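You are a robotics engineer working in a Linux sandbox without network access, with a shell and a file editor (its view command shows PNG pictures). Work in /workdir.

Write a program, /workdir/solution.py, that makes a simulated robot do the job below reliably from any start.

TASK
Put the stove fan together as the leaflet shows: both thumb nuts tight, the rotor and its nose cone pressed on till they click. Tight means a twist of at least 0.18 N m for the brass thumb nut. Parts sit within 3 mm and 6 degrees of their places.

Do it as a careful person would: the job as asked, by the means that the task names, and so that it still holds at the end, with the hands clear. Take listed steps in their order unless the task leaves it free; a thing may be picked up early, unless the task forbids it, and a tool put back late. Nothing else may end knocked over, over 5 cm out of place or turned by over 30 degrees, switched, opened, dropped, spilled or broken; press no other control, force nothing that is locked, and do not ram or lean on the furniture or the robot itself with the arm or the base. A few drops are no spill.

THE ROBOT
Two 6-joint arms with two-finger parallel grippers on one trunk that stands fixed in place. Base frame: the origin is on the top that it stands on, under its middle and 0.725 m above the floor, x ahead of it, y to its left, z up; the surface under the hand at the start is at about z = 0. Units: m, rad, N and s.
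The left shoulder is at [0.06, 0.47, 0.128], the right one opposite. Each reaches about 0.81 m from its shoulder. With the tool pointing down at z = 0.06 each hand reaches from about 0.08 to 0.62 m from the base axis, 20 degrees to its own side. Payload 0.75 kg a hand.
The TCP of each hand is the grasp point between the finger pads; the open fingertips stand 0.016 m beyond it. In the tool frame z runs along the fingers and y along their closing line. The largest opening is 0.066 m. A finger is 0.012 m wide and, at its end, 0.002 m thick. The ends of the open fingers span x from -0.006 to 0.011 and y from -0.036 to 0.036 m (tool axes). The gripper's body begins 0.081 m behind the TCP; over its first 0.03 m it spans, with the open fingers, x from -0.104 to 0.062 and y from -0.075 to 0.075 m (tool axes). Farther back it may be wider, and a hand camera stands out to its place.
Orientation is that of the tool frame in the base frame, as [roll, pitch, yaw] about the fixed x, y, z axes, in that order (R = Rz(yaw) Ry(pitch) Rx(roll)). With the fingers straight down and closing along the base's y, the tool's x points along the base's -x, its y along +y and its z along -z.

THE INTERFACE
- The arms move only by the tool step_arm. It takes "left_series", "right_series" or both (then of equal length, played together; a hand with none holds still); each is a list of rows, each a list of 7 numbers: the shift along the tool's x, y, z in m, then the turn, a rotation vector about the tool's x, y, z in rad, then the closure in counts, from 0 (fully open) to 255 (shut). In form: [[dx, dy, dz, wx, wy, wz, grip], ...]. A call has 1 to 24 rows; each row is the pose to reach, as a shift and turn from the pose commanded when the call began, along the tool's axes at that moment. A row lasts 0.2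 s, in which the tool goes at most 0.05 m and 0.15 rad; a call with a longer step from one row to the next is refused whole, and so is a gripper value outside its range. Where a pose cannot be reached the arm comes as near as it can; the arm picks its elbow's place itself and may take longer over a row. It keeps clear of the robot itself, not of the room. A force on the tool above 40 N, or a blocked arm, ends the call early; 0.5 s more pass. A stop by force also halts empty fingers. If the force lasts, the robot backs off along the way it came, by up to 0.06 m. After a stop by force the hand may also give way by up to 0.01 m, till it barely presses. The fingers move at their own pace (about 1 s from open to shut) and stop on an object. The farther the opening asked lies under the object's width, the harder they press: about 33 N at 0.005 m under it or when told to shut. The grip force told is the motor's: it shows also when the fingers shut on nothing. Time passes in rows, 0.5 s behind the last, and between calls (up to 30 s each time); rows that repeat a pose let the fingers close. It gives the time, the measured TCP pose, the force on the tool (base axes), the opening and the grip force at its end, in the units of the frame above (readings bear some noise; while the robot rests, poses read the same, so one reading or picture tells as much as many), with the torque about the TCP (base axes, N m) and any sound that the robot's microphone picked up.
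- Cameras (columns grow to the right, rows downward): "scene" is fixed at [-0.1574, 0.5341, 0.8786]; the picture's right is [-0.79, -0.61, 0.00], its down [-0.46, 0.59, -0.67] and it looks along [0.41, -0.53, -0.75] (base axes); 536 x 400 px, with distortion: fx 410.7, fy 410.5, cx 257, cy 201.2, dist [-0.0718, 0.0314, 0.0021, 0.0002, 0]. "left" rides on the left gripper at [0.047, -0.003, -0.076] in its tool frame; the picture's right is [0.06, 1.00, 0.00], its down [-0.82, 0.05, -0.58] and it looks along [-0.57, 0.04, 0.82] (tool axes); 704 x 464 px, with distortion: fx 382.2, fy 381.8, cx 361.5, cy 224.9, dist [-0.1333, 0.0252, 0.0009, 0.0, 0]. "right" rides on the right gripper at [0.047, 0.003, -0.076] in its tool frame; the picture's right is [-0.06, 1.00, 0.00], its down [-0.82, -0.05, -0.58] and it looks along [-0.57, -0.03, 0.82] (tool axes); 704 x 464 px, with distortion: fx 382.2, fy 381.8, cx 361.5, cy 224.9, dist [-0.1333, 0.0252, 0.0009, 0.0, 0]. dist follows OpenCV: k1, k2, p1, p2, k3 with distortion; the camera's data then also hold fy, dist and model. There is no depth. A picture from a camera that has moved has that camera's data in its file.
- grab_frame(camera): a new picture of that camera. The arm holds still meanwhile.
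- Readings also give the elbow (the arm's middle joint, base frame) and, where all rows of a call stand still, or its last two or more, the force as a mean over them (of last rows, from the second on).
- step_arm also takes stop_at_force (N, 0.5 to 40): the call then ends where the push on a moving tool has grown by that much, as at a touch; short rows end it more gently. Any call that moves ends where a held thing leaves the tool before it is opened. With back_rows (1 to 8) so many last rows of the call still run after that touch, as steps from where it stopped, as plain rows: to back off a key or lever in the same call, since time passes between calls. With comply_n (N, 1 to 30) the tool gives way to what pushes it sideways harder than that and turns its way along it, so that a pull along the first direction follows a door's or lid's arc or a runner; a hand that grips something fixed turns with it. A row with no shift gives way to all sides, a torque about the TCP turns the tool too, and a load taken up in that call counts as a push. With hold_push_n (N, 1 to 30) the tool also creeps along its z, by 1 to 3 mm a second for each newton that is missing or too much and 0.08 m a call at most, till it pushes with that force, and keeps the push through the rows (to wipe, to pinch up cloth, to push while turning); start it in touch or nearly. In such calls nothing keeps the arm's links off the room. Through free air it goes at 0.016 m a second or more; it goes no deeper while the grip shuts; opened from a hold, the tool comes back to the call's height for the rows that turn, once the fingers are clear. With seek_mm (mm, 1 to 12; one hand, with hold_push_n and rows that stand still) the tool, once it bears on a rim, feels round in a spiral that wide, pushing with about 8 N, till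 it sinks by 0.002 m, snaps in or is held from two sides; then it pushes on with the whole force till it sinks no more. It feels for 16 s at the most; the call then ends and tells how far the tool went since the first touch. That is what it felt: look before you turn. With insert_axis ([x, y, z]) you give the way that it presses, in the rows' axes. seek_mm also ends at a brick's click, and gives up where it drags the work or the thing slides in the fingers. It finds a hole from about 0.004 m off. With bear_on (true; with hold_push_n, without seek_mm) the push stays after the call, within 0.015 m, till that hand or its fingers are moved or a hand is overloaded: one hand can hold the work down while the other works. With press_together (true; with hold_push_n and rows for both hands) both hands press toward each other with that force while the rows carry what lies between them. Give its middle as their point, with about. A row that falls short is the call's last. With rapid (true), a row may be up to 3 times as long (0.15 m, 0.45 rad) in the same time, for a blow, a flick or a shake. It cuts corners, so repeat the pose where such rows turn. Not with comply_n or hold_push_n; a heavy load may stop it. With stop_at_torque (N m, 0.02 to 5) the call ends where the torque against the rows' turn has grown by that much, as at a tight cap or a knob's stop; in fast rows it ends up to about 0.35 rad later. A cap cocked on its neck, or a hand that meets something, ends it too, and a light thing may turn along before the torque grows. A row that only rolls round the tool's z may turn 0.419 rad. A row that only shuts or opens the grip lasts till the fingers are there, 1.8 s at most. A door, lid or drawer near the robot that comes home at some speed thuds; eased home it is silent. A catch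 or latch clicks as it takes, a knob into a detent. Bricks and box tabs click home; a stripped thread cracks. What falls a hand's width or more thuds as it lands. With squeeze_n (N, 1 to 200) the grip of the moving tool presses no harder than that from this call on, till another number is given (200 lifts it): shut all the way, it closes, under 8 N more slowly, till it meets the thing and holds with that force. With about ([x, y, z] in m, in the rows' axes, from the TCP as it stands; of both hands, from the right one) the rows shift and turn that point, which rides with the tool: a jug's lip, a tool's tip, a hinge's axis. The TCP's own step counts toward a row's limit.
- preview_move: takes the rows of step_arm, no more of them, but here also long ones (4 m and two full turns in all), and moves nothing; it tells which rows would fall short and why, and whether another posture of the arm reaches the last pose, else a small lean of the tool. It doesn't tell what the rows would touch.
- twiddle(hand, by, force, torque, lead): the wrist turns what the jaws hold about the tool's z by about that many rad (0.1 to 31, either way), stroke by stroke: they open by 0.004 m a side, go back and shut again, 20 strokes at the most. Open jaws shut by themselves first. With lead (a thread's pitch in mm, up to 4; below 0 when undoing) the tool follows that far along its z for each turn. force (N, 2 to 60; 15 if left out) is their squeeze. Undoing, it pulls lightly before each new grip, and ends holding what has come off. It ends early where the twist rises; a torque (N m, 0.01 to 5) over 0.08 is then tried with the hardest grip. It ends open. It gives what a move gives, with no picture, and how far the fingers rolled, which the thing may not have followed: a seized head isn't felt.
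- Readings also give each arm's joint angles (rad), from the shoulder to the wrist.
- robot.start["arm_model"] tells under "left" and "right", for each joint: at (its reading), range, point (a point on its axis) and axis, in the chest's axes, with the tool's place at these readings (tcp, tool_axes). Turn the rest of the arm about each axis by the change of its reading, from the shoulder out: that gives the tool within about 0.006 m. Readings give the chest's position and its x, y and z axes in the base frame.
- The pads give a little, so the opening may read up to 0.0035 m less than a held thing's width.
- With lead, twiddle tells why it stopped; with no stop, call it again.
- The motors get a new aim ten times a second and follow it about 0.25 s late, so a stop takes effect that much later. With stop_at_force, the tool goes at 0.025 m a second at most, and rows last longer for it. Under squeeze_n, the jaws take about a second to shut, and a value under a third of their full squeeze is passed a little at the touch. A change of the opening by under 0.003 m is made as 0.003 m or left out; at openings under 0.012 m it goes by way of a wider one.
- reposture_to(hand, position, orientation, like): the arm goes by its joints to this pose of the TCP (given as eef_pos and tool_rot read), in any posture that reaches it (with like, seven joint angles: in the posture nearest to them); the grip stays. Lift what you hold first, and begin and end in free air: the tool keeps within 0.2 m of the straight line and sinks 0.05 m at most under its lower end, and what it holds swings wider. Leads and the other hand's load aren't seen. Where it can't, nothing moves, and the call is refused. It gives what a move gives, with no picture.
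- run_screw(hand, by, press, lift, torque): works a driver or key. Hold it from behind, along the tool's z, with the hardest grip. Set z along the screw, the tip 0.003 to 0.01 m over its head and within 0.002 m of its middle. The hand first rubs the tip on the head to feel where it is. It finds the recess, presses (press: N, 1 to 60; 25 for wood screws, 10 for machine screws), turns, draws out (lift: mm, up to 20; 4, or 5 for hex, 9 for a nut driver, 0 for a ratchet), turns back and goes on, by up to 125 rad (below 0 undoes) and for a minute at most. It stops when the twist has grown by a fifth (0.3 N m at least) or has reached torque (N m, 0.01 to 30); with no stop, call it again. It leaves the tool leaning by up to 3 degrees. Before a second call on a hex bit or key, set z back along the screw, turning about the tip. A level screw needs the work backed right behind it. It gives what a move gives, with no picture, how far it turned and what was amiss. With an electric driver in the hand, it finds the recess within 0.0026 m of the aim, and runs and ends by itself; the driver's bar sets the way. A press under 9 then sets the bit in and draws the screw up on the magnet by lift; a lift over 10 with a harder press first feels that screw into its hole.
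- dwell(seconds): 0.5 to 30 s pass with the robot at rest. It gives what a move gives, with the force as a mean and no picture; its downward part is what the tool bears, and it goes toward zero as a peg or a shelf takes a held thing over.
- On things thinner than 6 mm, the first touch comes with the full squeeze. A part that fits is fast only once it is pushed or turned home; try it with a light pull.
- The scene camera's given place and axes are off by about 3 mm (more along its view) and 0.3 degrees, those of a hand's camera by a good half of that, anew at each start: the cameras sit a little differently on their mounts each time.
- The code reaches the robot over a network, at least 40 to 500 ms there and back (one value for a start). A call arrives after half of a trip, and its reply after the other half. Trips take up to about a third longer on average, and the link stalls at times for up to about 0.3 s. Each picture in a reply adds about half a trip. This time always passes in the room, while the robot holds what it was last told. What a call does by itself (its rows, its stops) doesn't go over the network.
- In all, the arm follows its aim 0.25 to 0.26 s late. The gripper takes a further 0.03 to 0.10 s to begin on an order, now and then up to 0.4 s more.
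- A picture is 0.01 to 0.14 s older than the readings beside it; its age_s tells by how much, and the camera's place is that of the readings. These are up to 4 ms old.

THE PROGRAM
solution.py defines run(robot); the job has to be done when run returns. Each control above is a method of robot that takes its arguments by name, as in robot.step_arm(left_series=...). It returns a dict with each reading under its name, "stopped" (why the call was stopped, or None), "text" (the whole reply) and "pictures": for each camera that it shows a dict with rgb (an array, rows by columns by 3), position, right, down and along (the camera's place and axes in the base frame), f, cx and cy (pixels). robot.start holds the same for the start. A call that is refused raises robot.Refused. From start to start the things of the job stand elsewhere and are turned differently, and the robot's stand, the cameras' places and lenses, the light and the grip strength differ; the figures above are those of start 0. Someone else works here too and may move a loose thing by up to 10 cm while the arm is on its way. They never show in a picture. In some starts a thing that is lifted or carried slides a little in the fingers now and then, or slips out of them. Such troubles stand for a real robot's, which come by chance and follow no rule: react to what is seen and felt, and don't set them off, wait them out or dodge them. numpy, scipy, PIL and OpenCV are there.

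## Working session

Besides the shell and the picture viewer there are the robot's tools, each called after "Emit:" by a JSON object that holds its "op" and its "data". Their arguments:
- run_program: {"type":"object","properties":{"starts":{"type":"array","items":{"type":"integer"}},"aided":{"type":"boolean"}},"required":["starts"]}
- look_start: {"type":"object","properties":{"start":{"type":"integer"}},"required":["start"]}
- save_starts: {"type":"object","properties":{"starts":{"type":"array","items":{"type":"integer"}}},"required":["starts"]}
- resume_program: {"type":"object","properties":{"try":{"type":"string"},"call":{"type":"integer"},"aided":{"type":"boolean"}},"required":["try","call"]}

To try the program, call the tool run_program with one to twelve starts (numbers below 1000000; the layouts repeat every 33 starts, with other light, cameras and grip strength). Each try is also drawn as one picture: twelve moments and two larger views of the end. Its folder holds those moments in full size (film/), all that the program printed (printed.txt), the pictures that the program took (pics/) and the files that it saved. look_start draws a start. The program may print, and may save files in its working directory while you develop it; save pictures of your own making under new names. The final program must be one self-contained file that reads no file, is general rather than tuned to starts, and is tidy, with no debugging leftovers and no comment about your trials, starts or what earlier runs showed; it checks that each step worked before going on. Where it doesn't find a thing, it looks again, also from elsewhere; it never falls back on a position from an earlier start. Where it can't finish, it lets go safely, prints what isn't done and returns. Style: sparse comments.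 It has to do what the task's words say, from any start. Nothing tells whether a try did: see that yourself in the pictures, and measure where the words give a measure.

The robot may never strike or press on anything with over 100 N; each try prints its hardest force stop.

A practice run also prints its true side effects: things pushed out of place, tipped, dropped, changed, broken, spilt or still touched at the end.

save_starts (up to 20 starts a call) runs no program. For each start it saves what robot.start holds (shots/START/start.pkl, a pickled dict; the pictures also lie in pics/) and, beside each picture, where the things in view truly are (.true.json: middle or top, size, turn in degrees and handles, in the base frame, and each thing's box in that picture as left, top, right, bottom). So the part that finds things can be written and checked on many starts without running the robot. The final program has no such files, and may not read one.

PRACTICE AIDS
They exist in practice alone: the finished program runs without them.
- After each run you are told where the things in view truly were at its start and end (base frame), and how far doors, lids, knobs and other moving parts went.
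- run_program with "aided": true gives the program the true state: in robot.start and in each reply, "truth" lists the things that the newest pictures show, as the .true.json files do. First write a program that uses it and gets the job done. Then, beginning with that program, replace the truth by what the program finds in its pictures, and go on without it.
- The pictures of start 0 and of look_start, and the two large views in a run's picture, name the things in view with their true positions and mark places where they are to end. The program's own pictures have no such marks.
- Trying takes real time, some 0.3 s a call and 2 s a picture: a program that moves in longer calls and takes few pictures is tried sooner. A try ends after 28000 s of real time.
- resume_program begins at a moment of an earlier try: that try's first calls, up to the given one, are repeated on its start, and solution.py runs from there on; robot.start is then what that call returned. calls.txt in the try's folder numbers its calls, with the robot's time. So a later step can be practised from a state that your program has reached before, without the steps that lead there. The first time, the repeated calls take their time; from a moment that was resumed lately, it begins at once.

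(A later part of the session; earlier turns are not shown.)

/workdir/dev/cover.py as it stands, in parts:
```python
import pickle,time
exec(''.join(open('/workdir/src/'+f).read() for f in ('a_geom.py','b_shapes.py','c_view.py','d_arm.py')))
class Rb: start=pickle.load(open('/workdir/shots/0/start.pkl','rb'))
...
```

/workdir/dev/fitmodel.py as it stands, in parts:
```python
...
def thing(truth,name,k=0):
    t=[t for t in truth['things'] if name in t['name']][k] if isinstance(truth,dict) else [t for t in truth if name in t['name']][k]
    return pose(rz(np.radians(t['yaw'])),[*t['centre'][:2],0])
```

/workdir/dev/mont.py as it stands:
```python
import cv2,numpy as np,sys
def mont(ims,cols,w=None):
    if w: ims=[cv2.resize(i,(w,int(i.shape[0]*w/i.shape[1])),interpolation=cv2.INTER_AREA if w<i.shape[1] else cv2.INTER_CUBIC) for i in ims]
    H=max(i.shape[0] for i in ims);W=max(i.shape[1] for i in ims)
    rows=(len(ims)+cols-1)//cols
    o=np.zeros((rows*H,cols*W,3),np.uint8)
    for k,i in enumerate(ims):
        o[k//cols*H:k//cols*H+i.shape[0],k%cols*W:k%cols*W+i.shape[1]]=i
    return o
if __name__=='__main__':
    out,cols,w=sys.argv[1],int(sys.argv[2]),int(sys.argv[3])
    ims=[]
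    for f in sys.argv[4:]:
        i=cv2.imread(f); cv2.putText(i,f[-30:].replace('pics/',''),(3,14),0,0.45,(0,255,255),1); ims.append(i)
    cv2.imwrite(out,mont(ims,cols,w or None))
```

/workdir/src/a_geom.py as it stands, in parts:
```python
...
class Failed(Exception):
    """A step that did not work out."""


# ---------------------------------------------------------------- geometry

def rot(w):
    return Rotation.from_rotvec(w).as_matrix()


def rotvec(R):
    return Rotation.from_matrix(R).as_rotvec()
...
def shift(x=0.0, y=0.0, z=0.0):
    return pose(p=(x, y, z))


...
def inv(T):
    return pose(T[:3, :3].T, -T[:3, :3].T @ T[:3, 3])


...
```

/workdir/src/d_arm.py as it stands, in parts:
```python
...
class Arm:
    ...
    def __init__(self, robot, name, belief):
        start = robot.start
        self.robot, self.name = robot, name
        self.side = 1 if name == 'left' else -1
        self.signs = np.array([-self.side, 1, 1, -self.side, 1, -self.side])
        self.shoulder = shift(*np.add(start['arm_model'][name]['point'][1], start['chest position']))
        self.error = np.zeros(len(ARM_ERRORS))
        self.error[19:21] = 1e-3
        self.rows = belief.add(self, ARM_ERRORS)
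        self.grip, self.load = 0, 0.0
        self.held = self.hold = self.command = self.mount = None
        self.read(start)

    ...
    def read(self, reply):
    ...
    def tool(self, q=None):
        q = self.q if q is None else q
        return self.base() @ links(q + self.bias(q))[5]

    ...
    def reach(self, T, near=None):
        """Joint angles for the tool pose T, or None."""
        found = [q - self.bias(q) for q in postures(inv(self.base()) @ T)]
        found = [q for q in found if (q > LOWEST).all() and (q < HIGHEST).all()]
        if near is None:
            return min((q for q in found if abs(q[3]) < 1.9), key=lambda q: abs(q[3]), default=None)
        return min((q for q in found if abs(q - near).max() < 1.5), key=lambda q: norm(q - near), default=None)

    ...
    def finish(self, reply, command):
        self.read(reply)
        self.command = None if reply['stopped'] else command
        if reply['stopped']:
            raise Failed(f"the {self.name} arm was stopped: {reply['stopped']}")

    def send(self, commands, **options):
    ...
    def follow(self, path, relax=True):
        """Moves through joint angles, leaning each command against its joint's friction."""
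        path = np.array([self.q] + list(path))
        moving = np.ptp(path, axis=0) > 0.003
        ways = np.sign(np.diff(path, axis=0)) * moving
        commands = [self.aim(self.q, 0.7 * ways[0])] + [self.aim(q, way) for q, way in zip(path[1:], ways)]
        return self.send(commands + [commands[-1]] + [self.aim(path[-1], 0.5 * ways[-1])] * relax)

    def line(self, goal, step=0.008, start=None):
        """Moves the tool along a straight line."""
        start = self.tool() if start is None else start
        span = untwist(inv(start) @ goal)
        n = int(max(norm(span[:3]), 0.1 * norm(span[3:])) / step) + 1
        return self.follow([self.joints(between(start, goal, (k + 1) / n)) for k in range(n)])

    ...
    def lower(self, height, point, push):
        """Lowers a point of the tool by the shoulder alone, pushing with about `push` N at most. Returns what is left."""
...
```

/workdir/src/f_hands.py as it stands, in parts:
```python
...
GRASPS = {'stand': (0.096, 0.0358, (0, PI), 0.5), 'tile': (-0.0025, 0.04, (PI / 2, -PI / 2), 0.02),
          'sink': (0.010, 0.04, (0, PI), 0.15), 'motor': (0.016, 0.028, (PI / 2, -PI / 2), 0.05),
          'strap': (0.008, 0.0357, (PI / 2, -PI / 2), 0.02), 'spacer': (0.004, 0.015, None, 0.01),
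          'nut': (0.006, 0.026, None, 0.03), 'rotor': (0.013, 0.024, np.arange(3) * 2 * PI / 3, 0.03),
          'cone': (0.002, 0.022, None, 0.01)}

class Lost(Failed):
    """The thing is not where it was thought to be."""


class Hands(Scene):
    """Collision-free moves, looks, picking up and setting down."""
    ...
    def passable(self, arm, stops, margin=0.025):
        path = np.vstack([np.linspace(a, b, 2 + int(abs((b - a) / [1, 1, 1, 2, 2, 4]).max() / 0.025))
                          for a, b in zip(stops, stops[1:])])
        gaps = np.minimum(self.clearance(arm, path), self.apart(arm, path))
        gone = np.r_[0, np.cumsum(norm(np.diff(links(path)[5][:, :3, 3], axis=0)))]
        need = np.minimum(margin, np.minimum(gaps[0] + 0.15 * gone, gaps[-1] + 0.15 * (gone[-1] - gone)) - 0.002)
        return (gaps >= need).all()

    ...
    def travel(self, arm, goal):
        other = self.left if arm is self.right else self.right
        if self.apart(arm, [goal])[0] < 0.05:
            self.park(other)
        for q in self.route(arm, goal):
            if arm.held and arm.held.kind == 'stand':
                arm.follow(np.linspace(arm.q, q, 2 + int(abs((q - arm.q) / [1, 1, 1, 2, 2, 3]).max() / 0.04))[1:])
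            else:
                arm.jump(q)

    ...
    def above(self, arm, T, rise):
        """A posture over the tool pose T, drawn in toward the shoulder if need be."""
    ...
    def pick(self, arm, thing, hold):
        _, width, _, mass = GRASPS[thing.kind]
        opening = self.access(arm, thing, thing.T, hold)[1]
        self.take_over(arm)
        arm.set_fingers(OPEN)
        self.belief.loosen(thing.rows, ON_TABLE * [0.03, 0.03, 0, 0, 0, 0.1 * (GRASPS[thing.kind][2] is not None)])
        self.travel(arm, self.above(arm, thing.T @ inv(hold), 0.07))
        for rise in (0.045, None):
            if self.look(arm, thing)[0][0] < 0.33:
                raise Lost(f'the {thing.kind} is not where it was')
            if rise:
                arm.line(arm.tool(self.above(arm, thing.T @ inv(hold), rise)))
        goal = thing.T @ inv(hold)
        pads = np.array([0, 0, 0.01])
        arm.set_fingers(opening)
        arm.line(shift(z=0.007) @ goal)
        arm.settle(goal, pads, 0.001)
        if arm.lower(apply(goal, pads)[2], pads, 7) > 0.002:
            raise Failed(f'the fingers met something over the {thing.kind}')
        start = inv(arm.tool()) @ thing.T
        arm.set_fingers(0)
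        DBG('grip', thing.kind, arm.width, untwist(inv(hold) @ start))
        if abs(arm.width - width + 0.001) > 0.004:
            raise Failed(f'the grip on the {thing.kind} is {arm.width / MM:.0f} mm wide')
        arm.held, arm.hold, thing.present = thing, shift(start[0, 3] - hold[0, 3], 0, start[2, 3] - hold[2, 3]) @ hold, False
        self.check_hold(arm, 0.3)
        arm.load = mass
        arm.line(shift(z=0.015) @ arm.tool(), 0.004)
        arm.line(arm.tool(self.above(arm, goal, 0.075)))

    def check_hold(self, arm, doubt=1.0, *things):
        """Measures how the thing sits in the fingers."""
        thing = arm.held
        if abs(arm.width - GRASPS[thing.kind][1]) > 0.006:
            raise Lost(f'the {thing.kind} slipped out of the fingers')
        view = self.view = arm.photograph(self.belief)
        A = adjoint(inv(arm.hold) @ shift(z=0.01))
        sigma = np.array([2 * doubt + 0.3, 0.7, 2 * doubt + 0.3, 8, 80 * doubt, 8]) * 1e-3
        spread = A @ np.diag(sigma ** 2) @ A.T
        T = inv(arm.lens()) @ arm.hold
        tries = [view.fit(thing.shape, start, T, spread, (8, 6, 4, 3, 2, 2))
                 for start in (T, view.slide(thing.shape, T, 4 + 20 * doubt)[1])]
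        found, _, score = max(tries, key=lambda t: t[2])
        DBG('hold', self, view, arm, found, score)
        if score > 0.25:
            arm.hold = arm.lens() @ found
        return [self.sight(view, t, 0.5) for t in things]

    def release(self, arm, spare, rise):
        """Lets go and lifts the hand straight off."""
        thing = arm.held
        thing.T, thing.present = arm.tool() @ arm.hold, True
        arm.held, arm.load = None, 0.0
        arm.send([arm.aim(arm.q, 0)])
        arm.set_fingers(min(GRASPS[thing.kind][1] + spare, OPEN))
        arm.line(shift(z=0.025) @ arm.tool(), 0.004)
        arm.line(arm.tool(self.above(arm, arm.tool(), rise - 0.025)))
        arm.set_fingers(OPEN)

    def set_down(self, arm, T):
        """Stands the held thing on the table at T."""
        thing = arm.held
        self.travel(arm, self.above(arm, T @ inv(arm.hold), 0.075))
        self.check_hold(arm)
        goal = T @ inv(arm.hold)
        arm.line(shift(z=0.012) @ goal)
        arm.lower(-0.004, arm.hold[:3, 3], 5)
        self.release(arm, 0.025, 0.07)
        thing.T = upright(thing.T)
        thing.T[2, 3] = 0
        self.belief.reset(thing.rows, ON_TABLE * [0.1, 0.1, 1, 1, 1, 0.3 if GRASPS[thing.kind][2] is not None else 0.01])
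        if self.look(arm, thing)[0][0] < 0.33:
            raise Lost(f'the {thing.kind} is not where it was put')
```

```bash
cd /workdir/src; cat g_fan.py tail_dev.py mk.sh; cat ../dev/load.py ../dev/dbg.py; ls ../runs | tail -20
```

```text
# ---------------------------------------------------------------- the job

STUD = 0.036
FAN = Shape([box(-60, 60, -43, 43, 0, 8), box(-35, 35, -24, 24, 0, 110), box(-81, 81, -42, 24, 100, 180)], step=500)
# kind: height of its seat on the stand, height at which it must find its way in, turns that fit,
# height at which it hovers, opening of the fingers to let go
SEATS = {'tile': (0.108, 0.110, np.arange(4) * PI / 2, 0.119, 0.012), 'sink': (0.112, 0.174, (0, PI), 0.181, 0.016),
         'motor': (0.1322, 0.1372, (0,), 0.150, 0.007), 'strap': (0.1452, 0.174, (0, PI), 0.181, 0.006),
         'spacer': (0.1494, 0.174, np.arange(12) * PI / 6, 0.181, 0.014),
         'nut': (0.1631, 0.174, np.arange(12) * PI / 6, 0.181, 0.014)}


class Job(Hands):
    def __init__(self, robot):
        super().__init__(robot)
        self.stand = None

    @property
    def fan(self):
        return [self.stand] + [t for t in self.things if t.mounted]

    def loose(self, kind):
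        return [t for t in self.all(kind) if not t.mounted]

    def survey(self):
        views = []
        for arm in self.arms:
            arm.jump(self.lookout(arm, *LOOKOUTS[-1]))
        for arm in self.arms:
            for spot in LOOKOUTS:
                arm.jump(self.lookout(arm, *spot))
                views.append(arm.photograph(self.belief))
        DBG('survey', views)
        postures_now = [arm.q for arm in self.arms]
        for kind, (count, *_) in WANTED.items():
            for _ in range(count):
                self.discover(kind, views)
        self.stand = self.all('stand')[0]
        self.find_dial(views)
        for arm, q in zip(self.arms, postures_now):
            arm.q = q
        for rest in self.all('tile on rest'):
            rest.kind, rest.shape = 'rest', SHAPES['rest']
            self.belief.tie(Thing('tile', rest.T @ shift(z=0.014), np.zeros(6), self.belief), rest, ON_TABLE * [0.02, 0.02, 1, 1, 1, 0.1])

    def find_dial(self, views):
        """Turns the stand's frame so that the bright dial is on its -y side. Returns how sure that is."""
        stand, sums = self.stand, []
        for side in (-1, 1):
            face = np.c_[ring(6, 0, n=8)[:, 0], np.full(8, side * 21.9), ring(6, 0, n=8)[:, 1] + 26] * MM
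            column, ratios = face * [2, 17.6 / 21.9, 1] + 0.052 * UP, []
            for view in views:
                view.arm.recall(view, self.belief)
                T = inv(view.arm.eye()) @ stand.T
                eye = inv(T)[:3, 3]
                uv = view.project(apply(T, np.vstack([face, column])))
                hidden = any(s.hides(apply(inv(P) @ T, face), inv(P)[:3, 3]).any()
                             for s, P in self.blockers(view.arm, stand.shape, T))
                if side * unit(eye - face[0])[1] > 0.3 and view.sees(uv).all() and not hidden:
                    light = view.image[np.rint(uv[:, 1]).astype(int), np.rint(uv[:, 0]).astype(int)].mean(1) + 0.03
                    ratios.append(np.log(np.median(light[:8]) / np.median(light[8:])))
            sums.append(np.sum(np.minimum(ratios, 1) - 0.4))
        DBG('dial', sums)
        if sums[1] > sums[0]:
            stand.T = stand.T @ turn(2, PI)
            self.belief.P[stand.rows[[0, 1, 3, 4]]] *= -1
            self.belief.P[:, stand.rows[[0, 1, 3, 4]]] *= -1
        return abs(sums[0] - sums[1])

    def in_the_way(self, site):
        """The loose things that the fan would cover or screen if it stood at the site."""
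        self.stand.present = False
        near = [t for t in self.things if t.kind in GRASPS and norm(t.T[:2, 3] - site[:2, 3]) < 0.22]
        found = [t for t in near if FAN.distance(apply(inv(site) @ t.T, t.shape.P)).min() < 0.015
                 or not self.options(t, extra=[(FAN, site)])]
        self.stand.present = True
        return found

    def shift_aside(self, thing, suits):
        """Sets a thing down at the nearest free place that suits."""
        others = [t for t in self.things if t is not thing]
        spots = sorted(((x, y) for x in np.arange(0.1, 0.47, 0.03) for y in np.arange(-0.42, 0.43, 0.03)),
                       key=lambda p: norm(p - thing.T[:2, 3]))
        for _, arm, hold in (self.options(thing) or self.options(thing, leans=(0.25, -0.25, 0.45, -0.45)))[:6]:
            for spot in spots:
                swing = np.subtract(*[np.arctan2(*(p - arm.shoulder[:2, 3])[::-1]) for p in (np.array(spot), thing.T[:2, 3])])
                T = pose(about(2, swing + yaw(thing.T)), (*spot, 0))
                outline = apply(T, thing.shape.P[::5])
                if (min(s.distance(apply(inv(P), outline)).min() for s, P in [(t.shape, t.T) for t in others] + [(FIXTURES, np.eye(4))]) > 0.035
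                        and self.access(arm, thing, T, hold)[0] is not None and suits(T)):
                    self.pick(arm, thing, hold)
                    return self.set_down(arm, T)
        raise Failed(f'no way to move the {thing.kind}')

    def place_stand(self):
        """Stands the stand where both arms reach it, with the dial toward the right arm."""
        stand = self.stand
        sites = [shift(x, y) for x in (0.18, 0.2, 0.22, 0.24) for y in (0, -0.02, 0.02)]
        site = min(sites, key=lambda T: len(self.in_the_way(T)) + 5 * norm(T[:2, 3] - [0.2, 0]))
        DBG('site', site[:2, 3], [t.kind for t in self.in_the_way(site)])
        for thing in self.in_the_way(site):
            self.shift_aside(thing, lambda T: FAN.distance(apply(inv(site) @ T, thing.shape.P)).min() > 0.04
                             and self.options(thing, T, extra=[(FAN, site)]))
        ways = [(cost + second, arm, hold) for cost, arm, hold in self.options(stand)
                for second in [self.access(arm, stand, site, hold)[0]] if second is not None]
        if not ways:
            raise Failed('no way to move the stand')
        _, arm, hold = min(ways, key=lambda w: w[0])
        self.pick(arm, stand, hold)
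        self.set_down(arm, site)

    def inspect(self, arm, seat, hold):
        """Looks at the fan with the empty hand, from where that hand will work."""
        self.take_over(arm)
        arm.set_fingers(OPEN)
        self.belief.shake(self.fan, np.array([1, 1, 0, 0, 0, 10]) * 1e-3)
        tool = seat @ inv(hold)
        for offset in (shift(0.0, -0.03 * -arm.side, 0), np.eye(4)):
            T = offset @ tool
            T[2, 3] = 0.225
            self.travel(arm, arm.reach(T))
            scores = self.look(arm, *self.fan)
        if max(score for score, _ in scores) < 0.33:
            raise Lost('the stand is not where it was')

    def seat(self, kind, x, a, z=None):
        """Where a part belongs, by the part that guides it."""
        guide = self.all('sink')[0] if kind == 'motor' else self.stand
        T = upright(guide.T)
        T = pose(about(2, yaw(T) + PI * (abs(wrap(yaw(T) - yaw(self.stand.T))) > 2)), T[:3, 3]) @ shift(x) @ turn(2, a)
        T[2, 3] = SEATS[kind][0] if z is None else z
        return T

    def ways_to_fit(self, thing, x, T=None):
        """Awkwardness, arm, pose in the hand and turn on the fan for each way to carry a part straight to its seat."""
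        ways = []
        for cost, arm, hold in self.options(thing, T)[:8]:
            for a in SEATS[thing.kind][2]:
                tool = self.seat(thing.kind, x, a) @ inv(hold)
                across = abs(tool[:3, 1] @ self.stand.T[:3, 1]) > 0.9
                q = arm.reach(shift(z=SEATS[thing.kind][3] - SEATS[thing.kind][0] + 0.025) @ tool)
                if q is not None and q[2] > 0.5 and abs(q[5]) < 2.8 and across != (thing.kind in ('motor', 'strap')):
                    ways.append((cost + 0.3 * abs(q[5]) + 0.5 * (tool[0, 0] > 0.7), arm, hold, a))
        return sorted(ways, key=lambda w: w[0])

    def bring(self, kind, x=0.0):
        """Picks a part up and lets it hover over its seat. Returns the arm and the part's turn on the fan."""
        thing = min(self.loose(kind), key=lambda t: (self.ways_to_fit(t, x) or [[99]])[0][0])
        if not self.ways_to_fit(thing, x):
            self.shift_aside(thing, lambda T: self.ways_to_fit(thing, x, T))
        _, arm, hold, a = self.ways_to_fit(thing, x)[0]
        self.inspect(arm, self.seat(kind, x, a), hold)
        self.pick(arm, thing, hold)
        self.travel(arm, arm.reach(self.seat(kind, x, a, max(SEATS[kind][3] + 0.022, 0.2)) @ inv(arm.hold)))
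        self.check_hold(arm)
        return arm, a

    def lead_in(self, arm, x, a, depth, offset=(0, 0)):
        """Lowers the held part into the mouth of its seat. Returns how far it stayed above that depth."""
        kind = arm.held.kind
        _, mouth, _, hover, _ = SEATS[kind]
        arm.line(self.seat(kind, x, a, hover) @ inv(arm.hold))
        self.check_hold(arm, 0.5, *self.fan)
        arm.settle(shift(*offset) @ self.seat(kind, x, a, mouth) @ inv(arm.hold), arm.hold[:3, 3], 0.0003)
        self.check_hold(arm, 0.2, *self.fan)
        DBG('aimed', self, arm, self.seat(kind, x, a, mouth))
        return arm.lower(mouth - depth, arm.hold[:3, 3], 6)

    def fit_part(self, kind, x=0.0):
        rest, mouth, _, hover, spare = SEATS[kind]
        arm, a = self.bring(kind, x)
        thing = arm.held
        left = self.lead_in(arm, x, a, 0.006)
        DBG('in', kind, left)
        if mouth - rest > 0.01:
            arm.line(self.seat(kind, x, a, rest + 0.005) @ inv(arm.hold), 0.004)
            left = arm.lower(rest - 0.004, arm.hold[:3, 3], 6)
        DBG('seated', kind, untwist(inv(self.seat(kind, x, a)) @ arm.tool() @ arm.hold))
        self.release(arm, spare, 0.222 - arm.tool()[2, 3])
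        thing.T, thing.mounted = self.seat(kind, x, a), True
        self.belief.tie(thing, self.stand, np.array([0.7, 0.7, 2, 20, 20, 15]) * 1e-3)
        self.belief.shake(self.fan, np.array([1, 1, 0, 0, 0, 10]) * 1e-3)
        self.look(arm, *self.fan)
        DBG('result', kind, untwist(inv(self.seat(kind, x, a)) @ thing.T))

    def steps(self):
        return [('survey', self.survey), ('stand', self.place_stand)] + [
            (kind, lambda kind=kind, x=x: self.fit_part(kind, x))
            for kind, x in (('tile', 0), ('sink', 0), ('motor', 0), ('strap', 0), ('spacer', STUD), ('spacer', -STUD))]


import pickle, os, time, traceback, sys
np.set_printoptions(precision=1,suppress=True,linewidth=220)
class Rec:
    def __init__(s,robot): s.r=robot; s.n=0; s.start=robot.start; s.Refused=robot.Refused; s.truth=robot.start.get('truth'); s.seen=set()
    def __getattr__(s,name):
        f=getattr(s.r,name)
        def g(**kw):
            s.n+=1
            try: r=f(**kw)
            except s.Refused as e: print(s.n,'REFUSED',name,e); raise
            if r.get('truth'): s.truth=r['truth']
            if name!='grab_frame':
                for l in r['text'].split('\n'):
                    if l and not l.startswith(('time_s','left_','right_','chest','left joints','right joints')): print('   [%d] %s'%(s.n,l[:300]))
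            return r
        return g
REC=None; NPIC=[0]
def draw(view,items):
    im=cv2.resize(((view.rgb[...,::-1]/255.)**0.75*255).astype(np.uint8),None,fx=2,fy=2,interpolation=cv2.INTER_CUBIC)
    for k,(sh,T) in enumerate(items):
        for u in view.outline(sh,T,[o for o in items if o[1] is not T])[1]: cv2.circle(im,tuple(np.rint((u*2+.5)*16).astype(int)),12,[(0,255,0),(0,0,255),(255,128,0),(255,0,255),(0,255,255)][k%5],-1,cv2.LINE_AA,4)
    return np.ascontiguousarray(im[::-1,::-1])
def DBG(tag,*a):
    n=REC.n
    if tag in('look','hold'):
        job,view=a[:2]; arm=view.arm; back=inv(arm.eye())
        items=[(t.shape,back@t.T) for t in job.things if t.kind!='leaflet' and norm((back@t.T)[:3,3])<0.45 and (back@t.T)[2,3]>0.02]
        if tag=='hold': items=[(arm.held.shape,a[3])]+items; print(n,'hold',arm.held.kind,'%.2f'%a[4],untwist(arm.lens()@a[3]@inv(arm.hold))*1e3,'w %.1f'%(arm.width*1e3))
        else: print(n,'look',arm.name,' '.join('%s %.2f/%.1f'%(t.kind,*s) for t,s in zip(a[2],a[3])))
        os.makedirs('dbg',exist_ok=True); cv2.imwrite('dbg/%04d.jpg'%n,draw(view,items))
        pickle.dump(dict(tag=tag,q=view.q,width=arm.width,arm=arm.name,lens=arm.lens(),eye=arm.eye(),things=[(t.kind,t.T,t.mounted) for t in job.things],held=arm.held and arm.held.kind,hold=arm.hold,found=a[3] if tag=='hold' else None),open('dbg/%04d.pkl'%n,'wb'))
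    elif tag=='survey':
        out=[dict(pic=dict(rgb=v.rgb,f=v.f[0],fy=v.f[1],cx=v.c[0],cy=v.c[1],dist=v.k),q=v.q,width=0.066,arm=v.arm.name,mount=v.arm.mount) for v in a[0]]
        pickle.dump((REC.start,out),open('survey.pkl','wb'))
    elif tag=='cand': print('   cand',a[0],(a[1][:2,3]*1e3).round(),'%.2f'%a[2])
    elif tag=='aimed':
        job,arm,T=a; print(n,'aimed',untwist(inv(T)@arm.tool()@arm.hold)*1e3)
    else: print('  ' if tag in('settle','lower') else '',n,tag,*[np.asarray(x)*1e3 if isinstance(x,(np.ndarray,float)) else x for x in a])
def run(robot):
    global REC
    REC=Rec(robot); sys.modules[__name__]=sys.modules.get(__name__) or type(sys)(__name__); sys.modules[__name__].__dict__.update(globals())
    first=0
    if RESUME:
        job,first,REC.n=pickle.load(open(RESUME,'rb'))
        for arm in job.arms: arm.robot=REC
        for t in job.belief.members:
            if isinstance(t,Thing): t.shape=SHAPES[t.kind]
    else: job=Job(REC)
    for k,(name,step) in enumerate(job.steps()):
        if k<first: continue
        if k:
            job.view=None
            for arm in job.arms: arm.robot=None; arm.reply={key:v for key,v in arm.reply.items() if key!='pictures'}
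            pickle.dump((job,k,REC.n),open('ck%02d.pkl'%k,'wb'))
            for arm in job.arms: arm.robot=REC
        print('=====',k,name,'call',REC.n,flush=True)
        try: step()
        except Exception: traceback.print_exc(file=sys.stdout); break
cd /workdir/src; (cat [a-h]_*.py; echo "RESUME='$2'"; cat $1) > ../solution.py; python3 -c "import ast;ast.parse(open('/workdir/solution.py').read())"
import pickle,time,sys,glob,os
sys.path.insert(0,'/workdir/dev')
from mont import mont
def DBG(*a): pass
for f in sorted(glob.glob('/workdir/src/[a-h]_*.py')): exec(compile(open(f).read(),f,'exec'))
np.set_printoptions(precision=1,suppress=True,linewidth=200)
def draw(view,items,size=None,pad=25,gamma=0.7,zoom=1):
    pts=[view.outline(sh,T,[o for o in items if o[1] is not T])[1] for sh,T in items]
    a=np.vstack(pts); h,w=view.rgb.shape[:2]
    if len(a)==0 or not size: a=np.array([[0,0],[w,h]])
    x0,y0=np.maximum(a.min(0)-pad,0).astype(int); x1,y1=np.minimum(a.max(0)+pad,[w,h]).astype(int)
    if size: zoom=size/max(x1-x0,y1-y0)
    im=cv2.resize(((view.rgb[y0:y1,x0:x1,::-1]/255.)**gamma*255).astype(np.uint8),None,fx=zoom,fy=zoom,interpolation=cv2.INTER_CUBIC)
    for p,col in zip(pts,[(0,255,0),(0,0,255),(255,128,0),(255,0,255),(0,255,255)]*5):
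        for u in p: cv2.circle(im,tuple(np.rint(((u-[x0,y0]+.5)*zoom-.5)*16).astype(int)),10,col,-1,cv2.LINE_AA,4)
    return np.ascontiguousarray(im[::-1,::-1])
NAMES={'stand':'stand','rotor':'rotor','tile on rest':'tile rest','rest':'tile rest','tile':'electric tile','leaflet':'leaflet','sink':'sink','motor':'fan motor','strap':'strap','nut':'nut','spacer':'spacer','cone':'cone'}
def miss(truth,kind,T):
    ts=[t for t in truth if NAMES[kind] in t['name']]
    if not ts: return 999
    c=apply(T,SHAPES[kind].middle)
    return min(norm(c[:2]-t['centre'][:2]) for t in ts)*1000
def survey(run):
    st,vs=pickle.load(open(run+'/survey.pkl','rb'))
    class Rb: start=st
    sc=Scene(Rb); views=[]
    for d in vs:
        v=View(d['pic']); v.arm=getattr(sc,d['arm']); v.q=d['q']; v.arm.mount=d['mount']; v.mask_fingers(inv(d['mount']),d['width']); views.append(v)
    return st,sc,views
import sys,cv2,glob
sys.path.insert(0,'/workdir/dev')
from mont import mont
run=sorted(glob.glob('/workdir/runs/'+sys.argv[1]+'*'))[-1]; ims=[]
for a in sys.argv[2].split(','):
    crop=a.endswith('c'); n=int(a.rstrip('c')); im=cv2.imread(run+'/dbg/%04d.jpg'%n)
    if crop: im=im[400:928,284:1084].copy()
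    cv2.putText(im,a,(5,30),0,1,(0,255,255),2); ims.append(im)
cols=int(sys.argv[3]) if len(sys.argv)>3 else min(len(ims),2)
cv2.imwrite('/workdir/view/m1.png',mont(ims,cols,min(1500//cols,800)))
005_start3
006_start3
007_start30
008_start3
009_start3
010_start22
010_start9
011_start22
011_start9
012_start22
012_start9
013_start1
013_start12
013_start16
013_start20
013_start27
013_start31
013_start4
013_start6
014_start27
```

```bash
cd /workdir; cat runs/014_start27/printed.txt | grep -v cand | tail -90; tail -30 runs/014_start27/calls.txt | cut -c1-400; ls runs/014_start27 runs/014_start27/film
```

```text
===== 0 survey call 0
 42 dial [np.float32(-0.7705053), np.float32(1.2)]
===== 1 stand call 42
 42 site [200.   0.] ['spacer']
47 look right spacer 0.67/1.0
49 look right spacer 0.78/1.0
   51 settle [ -0.7  -2.3   0.  -18.4   3.3   0.6] [  0.7 -15.4  -6.6  -6.5  22.4   8.7]
   52 settle [ 0.3  2.5  0.   4.2 -1.6 -2.2] [  1.1 -15.8  -6.3  -1.4  -3.2   3.7]
   53 settle [ 0.2 -0.   0.  -6.6 -2.9 10. ] [  0.7 -15.5  -6.8  -6.5  10.4  -3.3]
   53 lower 7.614426029234017 -3.277091447096536
   54 lower 1.9819225722022202 -2.05651534364798
   55 lower 1.7453692056693533 1.3938545447226836
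   56 lower -1.0206245913185024 -2.016608320921015
 57 grip spacer 13.6 [  0.1   0.6   1.    9.1   3.3 -15.3]
58 hold spacer 0.86 [-0.9 -0.  -1.2 -0.3  7.3 -0.1] w 13.6
62 hold spacer 0.82 [ 0.3 -0.  -0.6  1.   1.7  0.2] w 13.6
   63 lower 16.22201031513085 -2.9508119380965425
   64 lower 13.458125854925614 0.08549095385936012
   65 lower 10.4562200988551 -0.0725712776073334
   66 lower 8.711345517945844 3.0875166610523226
   67 lower 5.673687484112136 -0.3764955999498304
   68 lower 5.623688492767114 7.993770039806406
74 look right spacer 0.65/1.0
80 look right stand 0.73/0.8
82 look right stand 0.74/0.8
   84 settle [ -0.    0.1   0.  -15.6   6.    3.5] [  0.6  -3.4 -18.   -1.   23.   -2.7]
   84 lower 6.7263504087583526 -3.6761673814253437
   85 lower 3.522107490345677 1.9649160470522897
   86 lower -1.6087240745438907 -3.2906858072235257
 87 grip stand 35.9 [-3.7 -0.4  1.6 -2.9 25.  -4.3]
88 hold stand 0.60 [ 1.4 -0.2  0.2 -3.8 -3.3  5.6] w 35.9
93 hold stand 0.84 [  1.4   0.   -0.4  -0.8 -18.4  -1.5] w 35.9
   [94] stopped in row 11 (right hand): the held thing left the tool; the commanded pose is now the measured one
Traceback (most recent call last):
  File "solution.py", line 1359, in run
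    try: step()
         ~~~~^^
  File "solution.py", line 1220, in place_stand
    self.set_down(arm, site)
    ~~~~~~~~~~~~~^^^^^^^^^^^
  File "solution.py", line 1101, in set_down
    arm.line(shift(z=0.012) @ goal)
    ~~~~~~~~^^^^^^^^^^^^^^^^^^^^^^^
  File "solution.py", line 596, in line
    return self.follow([self.joints(between(start, goal, (k + 1) / n)) for k in range(n)])
           ~~~~~~~~~~~^^^^^^^^^^^^^^^^^^^^^^^^^^^^^^^^^^^^^^^^^^^^^^^^^^^^^^^^^^^^^^^^^^^^
  File "solution.py", line 589, in follow
    return self.send(commands + [commands[-1]] + [self.aim(path[-1], 0.5 * ways[-1])] * relax)
           ~~~~~~~~~^^^^^^^^^^^^^^^^^^^^^^^^^^^^^^^^^^^^^^^^^^^^^^^^^^^^^^^^^^^^^^^^^^^^^^^^^^
  File "solution.py", line 579, in send
    self.finish(self.robot.step_arm(**{self.name + '_series': rows}, **options), path[k:k + 24][-1])
    ~~~~~~~~~~~^^^^^^^^^^^^^^^^^^^^^^^^^^^^^^^^^^^^^^^^^^^^^^^^^^^^^^^^^^^^^^^^^^^^^^^^^^^^^^^^^^^^^
  File "solution.py", line 564, in finish
    raise Failed(f"the {self.name} arm was stopped: {reply['stopped']}")
<run_path>.Failed: the right arm was stopped: stopped in row 11 (right hand): the held thing left the tool; the commanded pose is now the measured one
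65 117.9 s step_arm
66 119.4 s step_arm
67 120.9 s step_arm
68 122.4 s step_arm
69 123.5 s step_arm
70 125.4 s step_arm
71 128.3 s step_arm
72 131.0 s step_arm
73 132.9 s step_arm
74 133.4 s grab_frame
75 135.4 s step_arm
76 137.1 s reposture_to
77 139.1 s reposture_to
78 140.9 s reposture_to
79 142.1 s reposture_to
80 142.4 s grab_frame
81 145.1 s step_arm
82 145.6 s grab_frame
83 147.7 s step_arm
84 150.1 s step_arm
85 151.9 s step_arm
86 153.4 s step_arm
87 155.6 s step_arm
88 156.1 s grab_frame
89 158.9 s step_arm
90 162.2 s step_arm
91 167.9 s step_arm
92 171.4 s step_arm
93 171.8 s grab_frame
94 176.0 s step_arm
runs/014_start27:
calls.txt
ck01.pkl
dbg
film
film.png
pics
printed.txt
solution.py
survey.pkl

runs/014_start27/film:
00_0s.png
01_13s.png
02_24s.png
03_42s.png
04_53s.png
05_83s.png
06_94s.png
07_106s.png
08_121s.png
09_145s.png
10_162s.png
11_176s.png
```

View /workdir/start0/pics/000_scene.png

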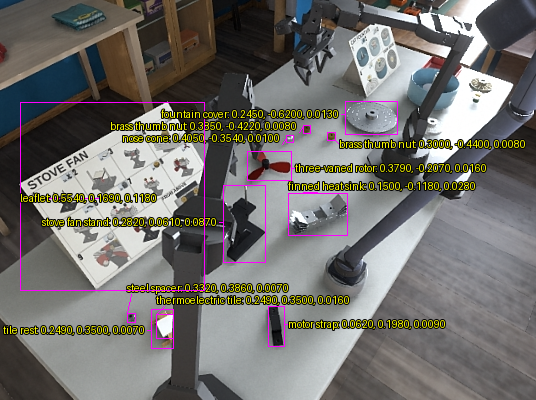

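View /workdir/runs/014_start27/film.png

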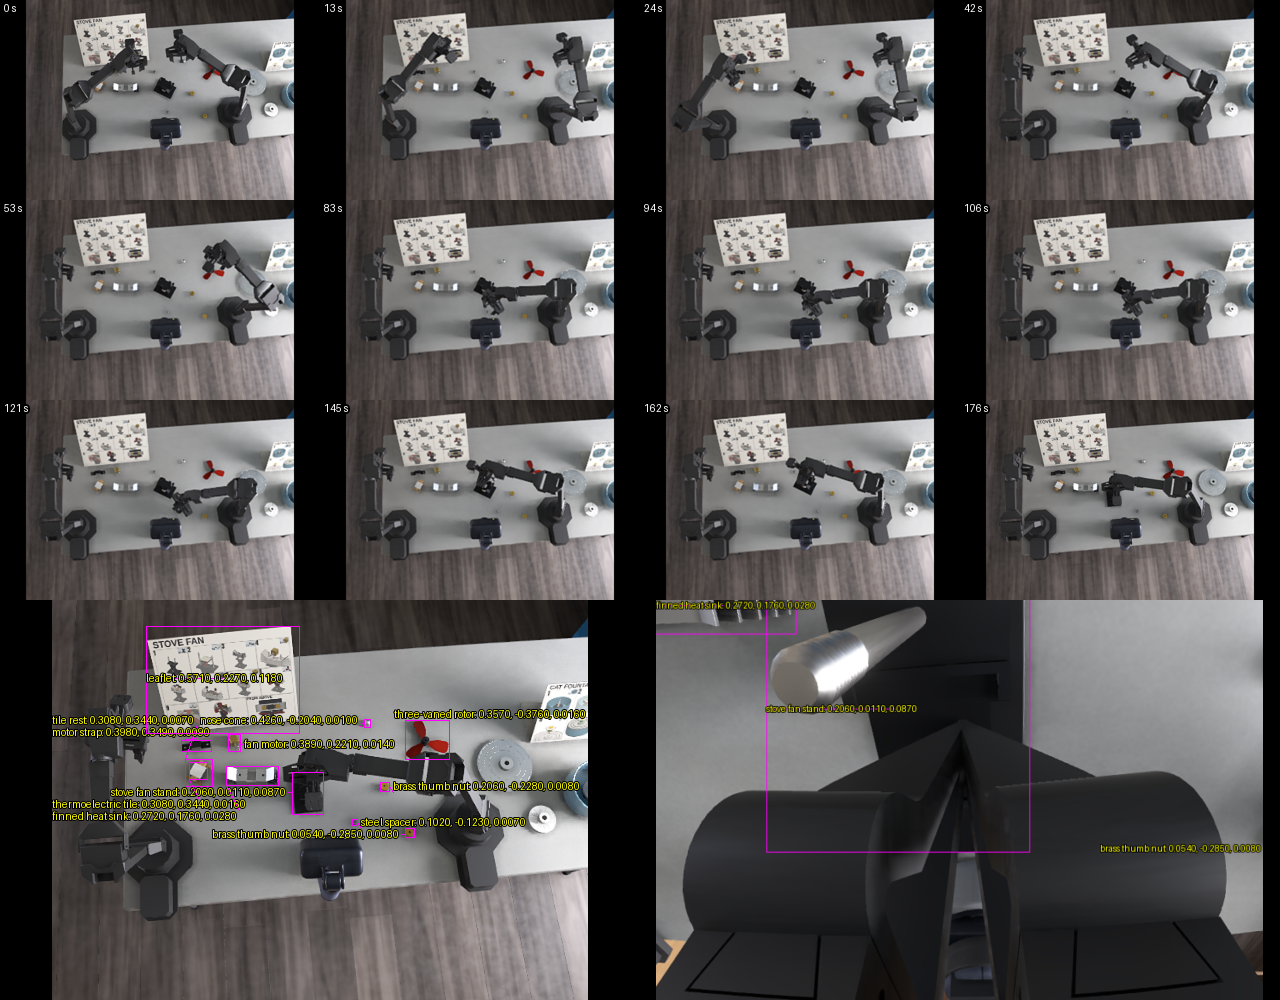

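```bash
cd /workdir/src; python3 - <<'EOF'
import re
def sub(f,a,b,n=1):
    s=open(f).read(); assert a in s,(f,a); open(f,'w').write(s.replace(a,b,n))
sub('a_geom.py','''    """A step that did not work out."""
''','''    """A step that did not work out."""


class Lost(Failed):
    """A thing is not where it was thought to be."""

    def __init__(self, thing, how):
        super().__init__(f'the {thing.kind} {how}')
        self.thing = thing
''')
sub('f_hands.py','''class Lost(Failed):
    """The thing is not where it was thought to be."""


''','')
sub('d_arm.py','''        if reply['stopped']:
            raise Failed(f"the {self.name} arm was stopped: {reply['stopped']}")
''','''        if reply['stopped'] and 'now the measured' in reply['stopped']:
            self.command = self.q
        if self.held and self.width < self.held_width - 0.005:
            thing, self.held, self.load = self.held, None, 0.0
            thing.T = self.tool() @ self.hold
            raise Lost(thing, 'slipped out of the fingers')
        if reply['stopped']:
            raise Failed(f"the {self.name} arm was stopped: {reply['stopped']}")
''')
sub('d_arm.py','''        self.grip, self.load = 0, 0.0
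''','''        self.grip, self.load, self.held_width = 0, 0.0, 0.0
''')
sub('f_hands.py',"raise Lost(f'the {thing.kind} is not where it was')","raise Lost(thing, 'is not where it was')")
sub('f_hands.py',"raise Lost(f'the {thing.kind} is not where it was put')","raise Lost(thing, 'is not where it was put')")
sub('g_fan.py',"raise Lost('the stand is not where it was')","raise Lost(self.stand, 'is not where it was')")
sub('f_hands.py','''        if abs(arm.width - GRASPS[thing.kind][1]) > 0.006:
            raise Lost(f'the {thing.kind} slipped out of the fingers')
''','')
sub('f_hands.py','''        self.check_hold(arm, 0.3)
        arm.load = mass
        arm.line(shift(z=0.015) @ arm.tool(), 0.004)
        arm.line(arm.tool(self.above(arm, goal, 0.075)))
''','''        arm.held_width = arm.width
        self.check_hold(arm, 0.3)
        arm.load = mass
        arm.line(shift(z=0.02) @ arm.tool(), 0.004)

    def hoist(self, arm, rise=0.055):
        arm.line(arm.tool(self.above(arm, arm.tool(), rise)))
''')
sub('f_hands.py','''        self.travel(arm, self.above(arm, T @ inv(arm.hold), 0.075))
        self.check_hold(arm)
        goal = T @ inv(arm.hold)
        arm.line(shift(z=0.012) @ goal)
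        arm.lower(-0.004, arm.hold[:3, 3], 5)
''','''        low = self.above(arm, T @ inv(arm.hold), 0.02)
        if self.passable(arm, [arm.q, low], 0.011):
            arm.glide(low)
        else:
            self.hoist(arm)
            self.travel(arm, self.above(arm, T @ inv(arm.hold), 0.075))
        self.check_hold(arm)
        arm.line(shift(z=0.008) @ T @ inv(arm.hold))
        arm.lower(-0.004, arm.hold[:3, 3], 5)
''')
sub('f_hands.py','''                arm.follow(np.linspace(arm.q, q, 2 + int(abs((q - arm.q) / [1, 1, 1, 2, 2, 3]).max() / 0.04))[1:])
''','''                arm.glide(q)
''')
sub('f_hands.py','''        arm.line(arm.tool(self.above(arm, arm.tool(), rise - 0.025)))
''','''        self.hoist(arm, rise - 0.025)
''')
sub('d_arm.py','''    def line(self, goal''','''    def glide(self, q):
        """Goes by the joints, gently."""
        self.follow(np.linspace(self.q, q, 2 + int(abs((q - self.q) / [1, 1, 1, 2, 2, 3]).max() / 0.04))[1:])

    def line(self, goal''')
sub('g_fan.py','''        self.pick(arm, thing, hold)
        self.travel(arm, arm.reach(self.seat''','''        self.pick(arm, thing, hold)
        self.hoist(arm)
        self.travel(arm, arm.reach(self.seat''')
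sub('tail_dev.py','''*[np.asarray(x)*1e3 if isinstance(x,(np.ndarray,float)) else x for x in a])''','''*[np.round(np.asarray(x)*1e3,1) if isinstance(x,(np.ndarray,float)) else x for x in a])''')
EOF
sh mk.sh tail_dev.py
```

```text
(no output)
```

Emit:
{"op": "run_program", "data": {"starts": [12], "aided": true}}

```text
start 12: the program ran to its end; ended at 567 s after 370 calls; force stops 0; side effects: none; picture: runs/015_start12/film.png
truly, at the start (base frame, m): stove fan stand middle [0.192, -0.126, 0.087], turned -87.0 degrees; thermoelectric tile middle [0.321, 0.231, 0.016], turned -61.0 degrees; finned heat sink middle [0.184, 0.074, 0.028], turned -142.0 degrees; fan motor middle [0.375, 0.021, 0.014], turned -122.0 degrees; motor strap middle [0.03, 0.155, 0.009], turned 104.0 degrees; steel spacer middle [0.226, 0.35, 0.007], turned -153.0 degrees; steel spacer middle [0.307, -0.435, 0.007], turned -101.0 degrees; brass thumb nut middle [0.32, -0.106, 0.008], turned -92.0 degrees; brass thumb nut middle [0.375, -0.085, 0.008], turned -28.0 degrees; three-vaned rotor middle [0.227, -0.315, 0.016], turned -164.0 degrees; nose cone middle [0.434, -0.308, 0.01], turned -63.0 degrees; tile rest middle [0.321, 0.231, 0.007], turned -61.0 degrees
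truly, at the end (base frame, m): stove fan stand middle [0.195, -0.009, 0.087], turned -1.0 degrees; finned heat sink middle [0.194, -0.008, 0.14], turned -2.0 degrees; fan motor middle [0.194, -0.022, 0.147], turned -2.0 degrees; motor strap middle [0.194, -0.009, 0.155], turned 178.0 degrees; steel spacer middle [0.231, -0.01, 0.157], turned -114.0 degrees; steel spacer middle [0.307, -0.435, 0.007], turned -101.0 degrees; brass thumb nut middle [0.32, -0.106, 0.008], turned -92.0 degrees; brass thumb nut middle [0.375, -0.085, 0.008], turned -28.0 degrees; three-vaned rotor middle [0.227, -0.315, 0.016], turned -164.0 degrees; nose cone middle [0.434, -0.308, 0.01], turned -63.0 degrees; fountain cover middle [0.245, -0.67, 0.013], turned -90.0 degrees; tile rest middle [0.32, 0.232, 0.007], turned -61.0 degrees; new fountain filter middle [0.06, -0.75, 0.014], turned -90.0 degrees
.5 -26.9  -2.3   1.3   2.    3.3]
   321 lower 6.0 -2.2
   322 lower 5.1 3.1
   323 lower 4.0 2.3
   324 lower 2.7 0.7
   325 lower 1.3 0.7
   326 lower 0.1 0.1
 327 grip spacer 13.3 [-1.   0.2 -0.1  0.5  2.1  0.9]
328 hold spacer 0.85 [ -0.8   0.5  -0.9  -0.5 -19.9   0.2] w 13.3
333 hold spacer 0.85 [ 0.   0.   0.   0.5 -9.9  0. ] w 13.3
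335 hold spacer 0.75 [  0.6  -0.1  -0.5   0.2 -30.5  -0. ] w 13.3
   335 settle [ -1.9  -2.7   0.   10.4 -23.5  -0.3] [-16.3  -1.6 -20.1  25.7   9.3 -12.5]
   336 settle [-1.6  1.3  0.   8.9  5.7  9.3] [ -1.1  -7.8  -2.3  -2.3  10.6 -11.3]
   337 settle [-0.2 -0.9  0.  -2.8 -2.7  0.2] [-1.6 -7.8 -0.4  1.5 -3.5 -1.3]
   338 settle [ 0.1  0.5  0.   2.5 -5.7  2.3] [-2.1 -8.1  3.6  6.3 -1.4 -3.3]
   339 settle [ 0.  -0.1  0.  -1.3 -7.   2. ] [-2.6 -8.3  6.3  6.1 -6.5 -3.3]
340 hold spacer 0.73 [ 0.2 -0.  -0.1  0.  -5.9 -0. ] w 13.0
340 aimed [ -0.7   0.1   2.1 -11.7  -9.7   3.5]
   340 lower 8.1 -4.1
   341 lower 0.1 -2.1
 341 in spacer 0.1
   342 lower 8.7 -4.1
   343 lower 5.1 0.8
   344 lower 4.8 4.1
   345 lower 4.6 7.8
   346 lower 4.5 12.0
 346 seated spacer [-0.6 -0.4  0.5 17.6  0.7 -4.1]
352 look left stand 0.00/0.0 sink 0.77/0.4 motor 0.59/0.4 strap 0.76/0.4 spacer 0.82/0.7 tile 0.00/0.0
 352 result spacer [ 0.1 -0.3  1.   6.6  1.6  0. ]
===== 7 spacer call 352
356 look right stand 0.78/0.3 sink 0.77/0.6 motor 0.56/0.7 strap 0.84/0.6 spacer 0.79/0.9 tile 0.92/0.3
358 look right stand 0.00/0.0 sink 0.81/0.4 motor 0.61/0.7 strap 0.90/0.8 spacer 0.78/0.9 tile 0.00/0.0
362 look right spacer 0.89/1.0
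364 look right spacer 0.82/1.0
   366 settle [-4.5 -0.8  0.  -4.3 29.6  7.7] [ -0.6 -23.9  -6.    0.3  31.   -8.5]
   367 settle [ 0.5 -0.6  0.   1.8  5.6  7.2] [ -4.7 -23.5  -5.2   3.6   6.3 -14.5]
   367 lower 7.3 -2.6
   368 lower 5.3 0.4
   369 lower 3.7 2.5
   370 lower 3.2 6.8
Traceback (most recent call last):
  File "solution.py", line 1379, in run
    try: step()
         ~~~~^^
  File "solution.py", line 1318, in <lambda>
    (kind, lambda kind=kind, x=x: self.fit_part(kind, x))
                                  ~~~~~~~~~~~~~^^^^^^^^^
  File "solution.py", line 1301, in fit_part
    arm, a = self.bring(kind, x)
             ~~~~~~~~~~^^^^^^^^^
  File "solution.py", line 1282, in bring
    self.pick(arm, thing, hold)
    ~~~~~~~~~^^^^^^^^^^^^^^^^^^
  File "solution.py", line 1068, in pick
    raise Failed(f'the fingers met something over the {thing.kind}')
<run_path>.Failed: the fingers met something over the spacer
```

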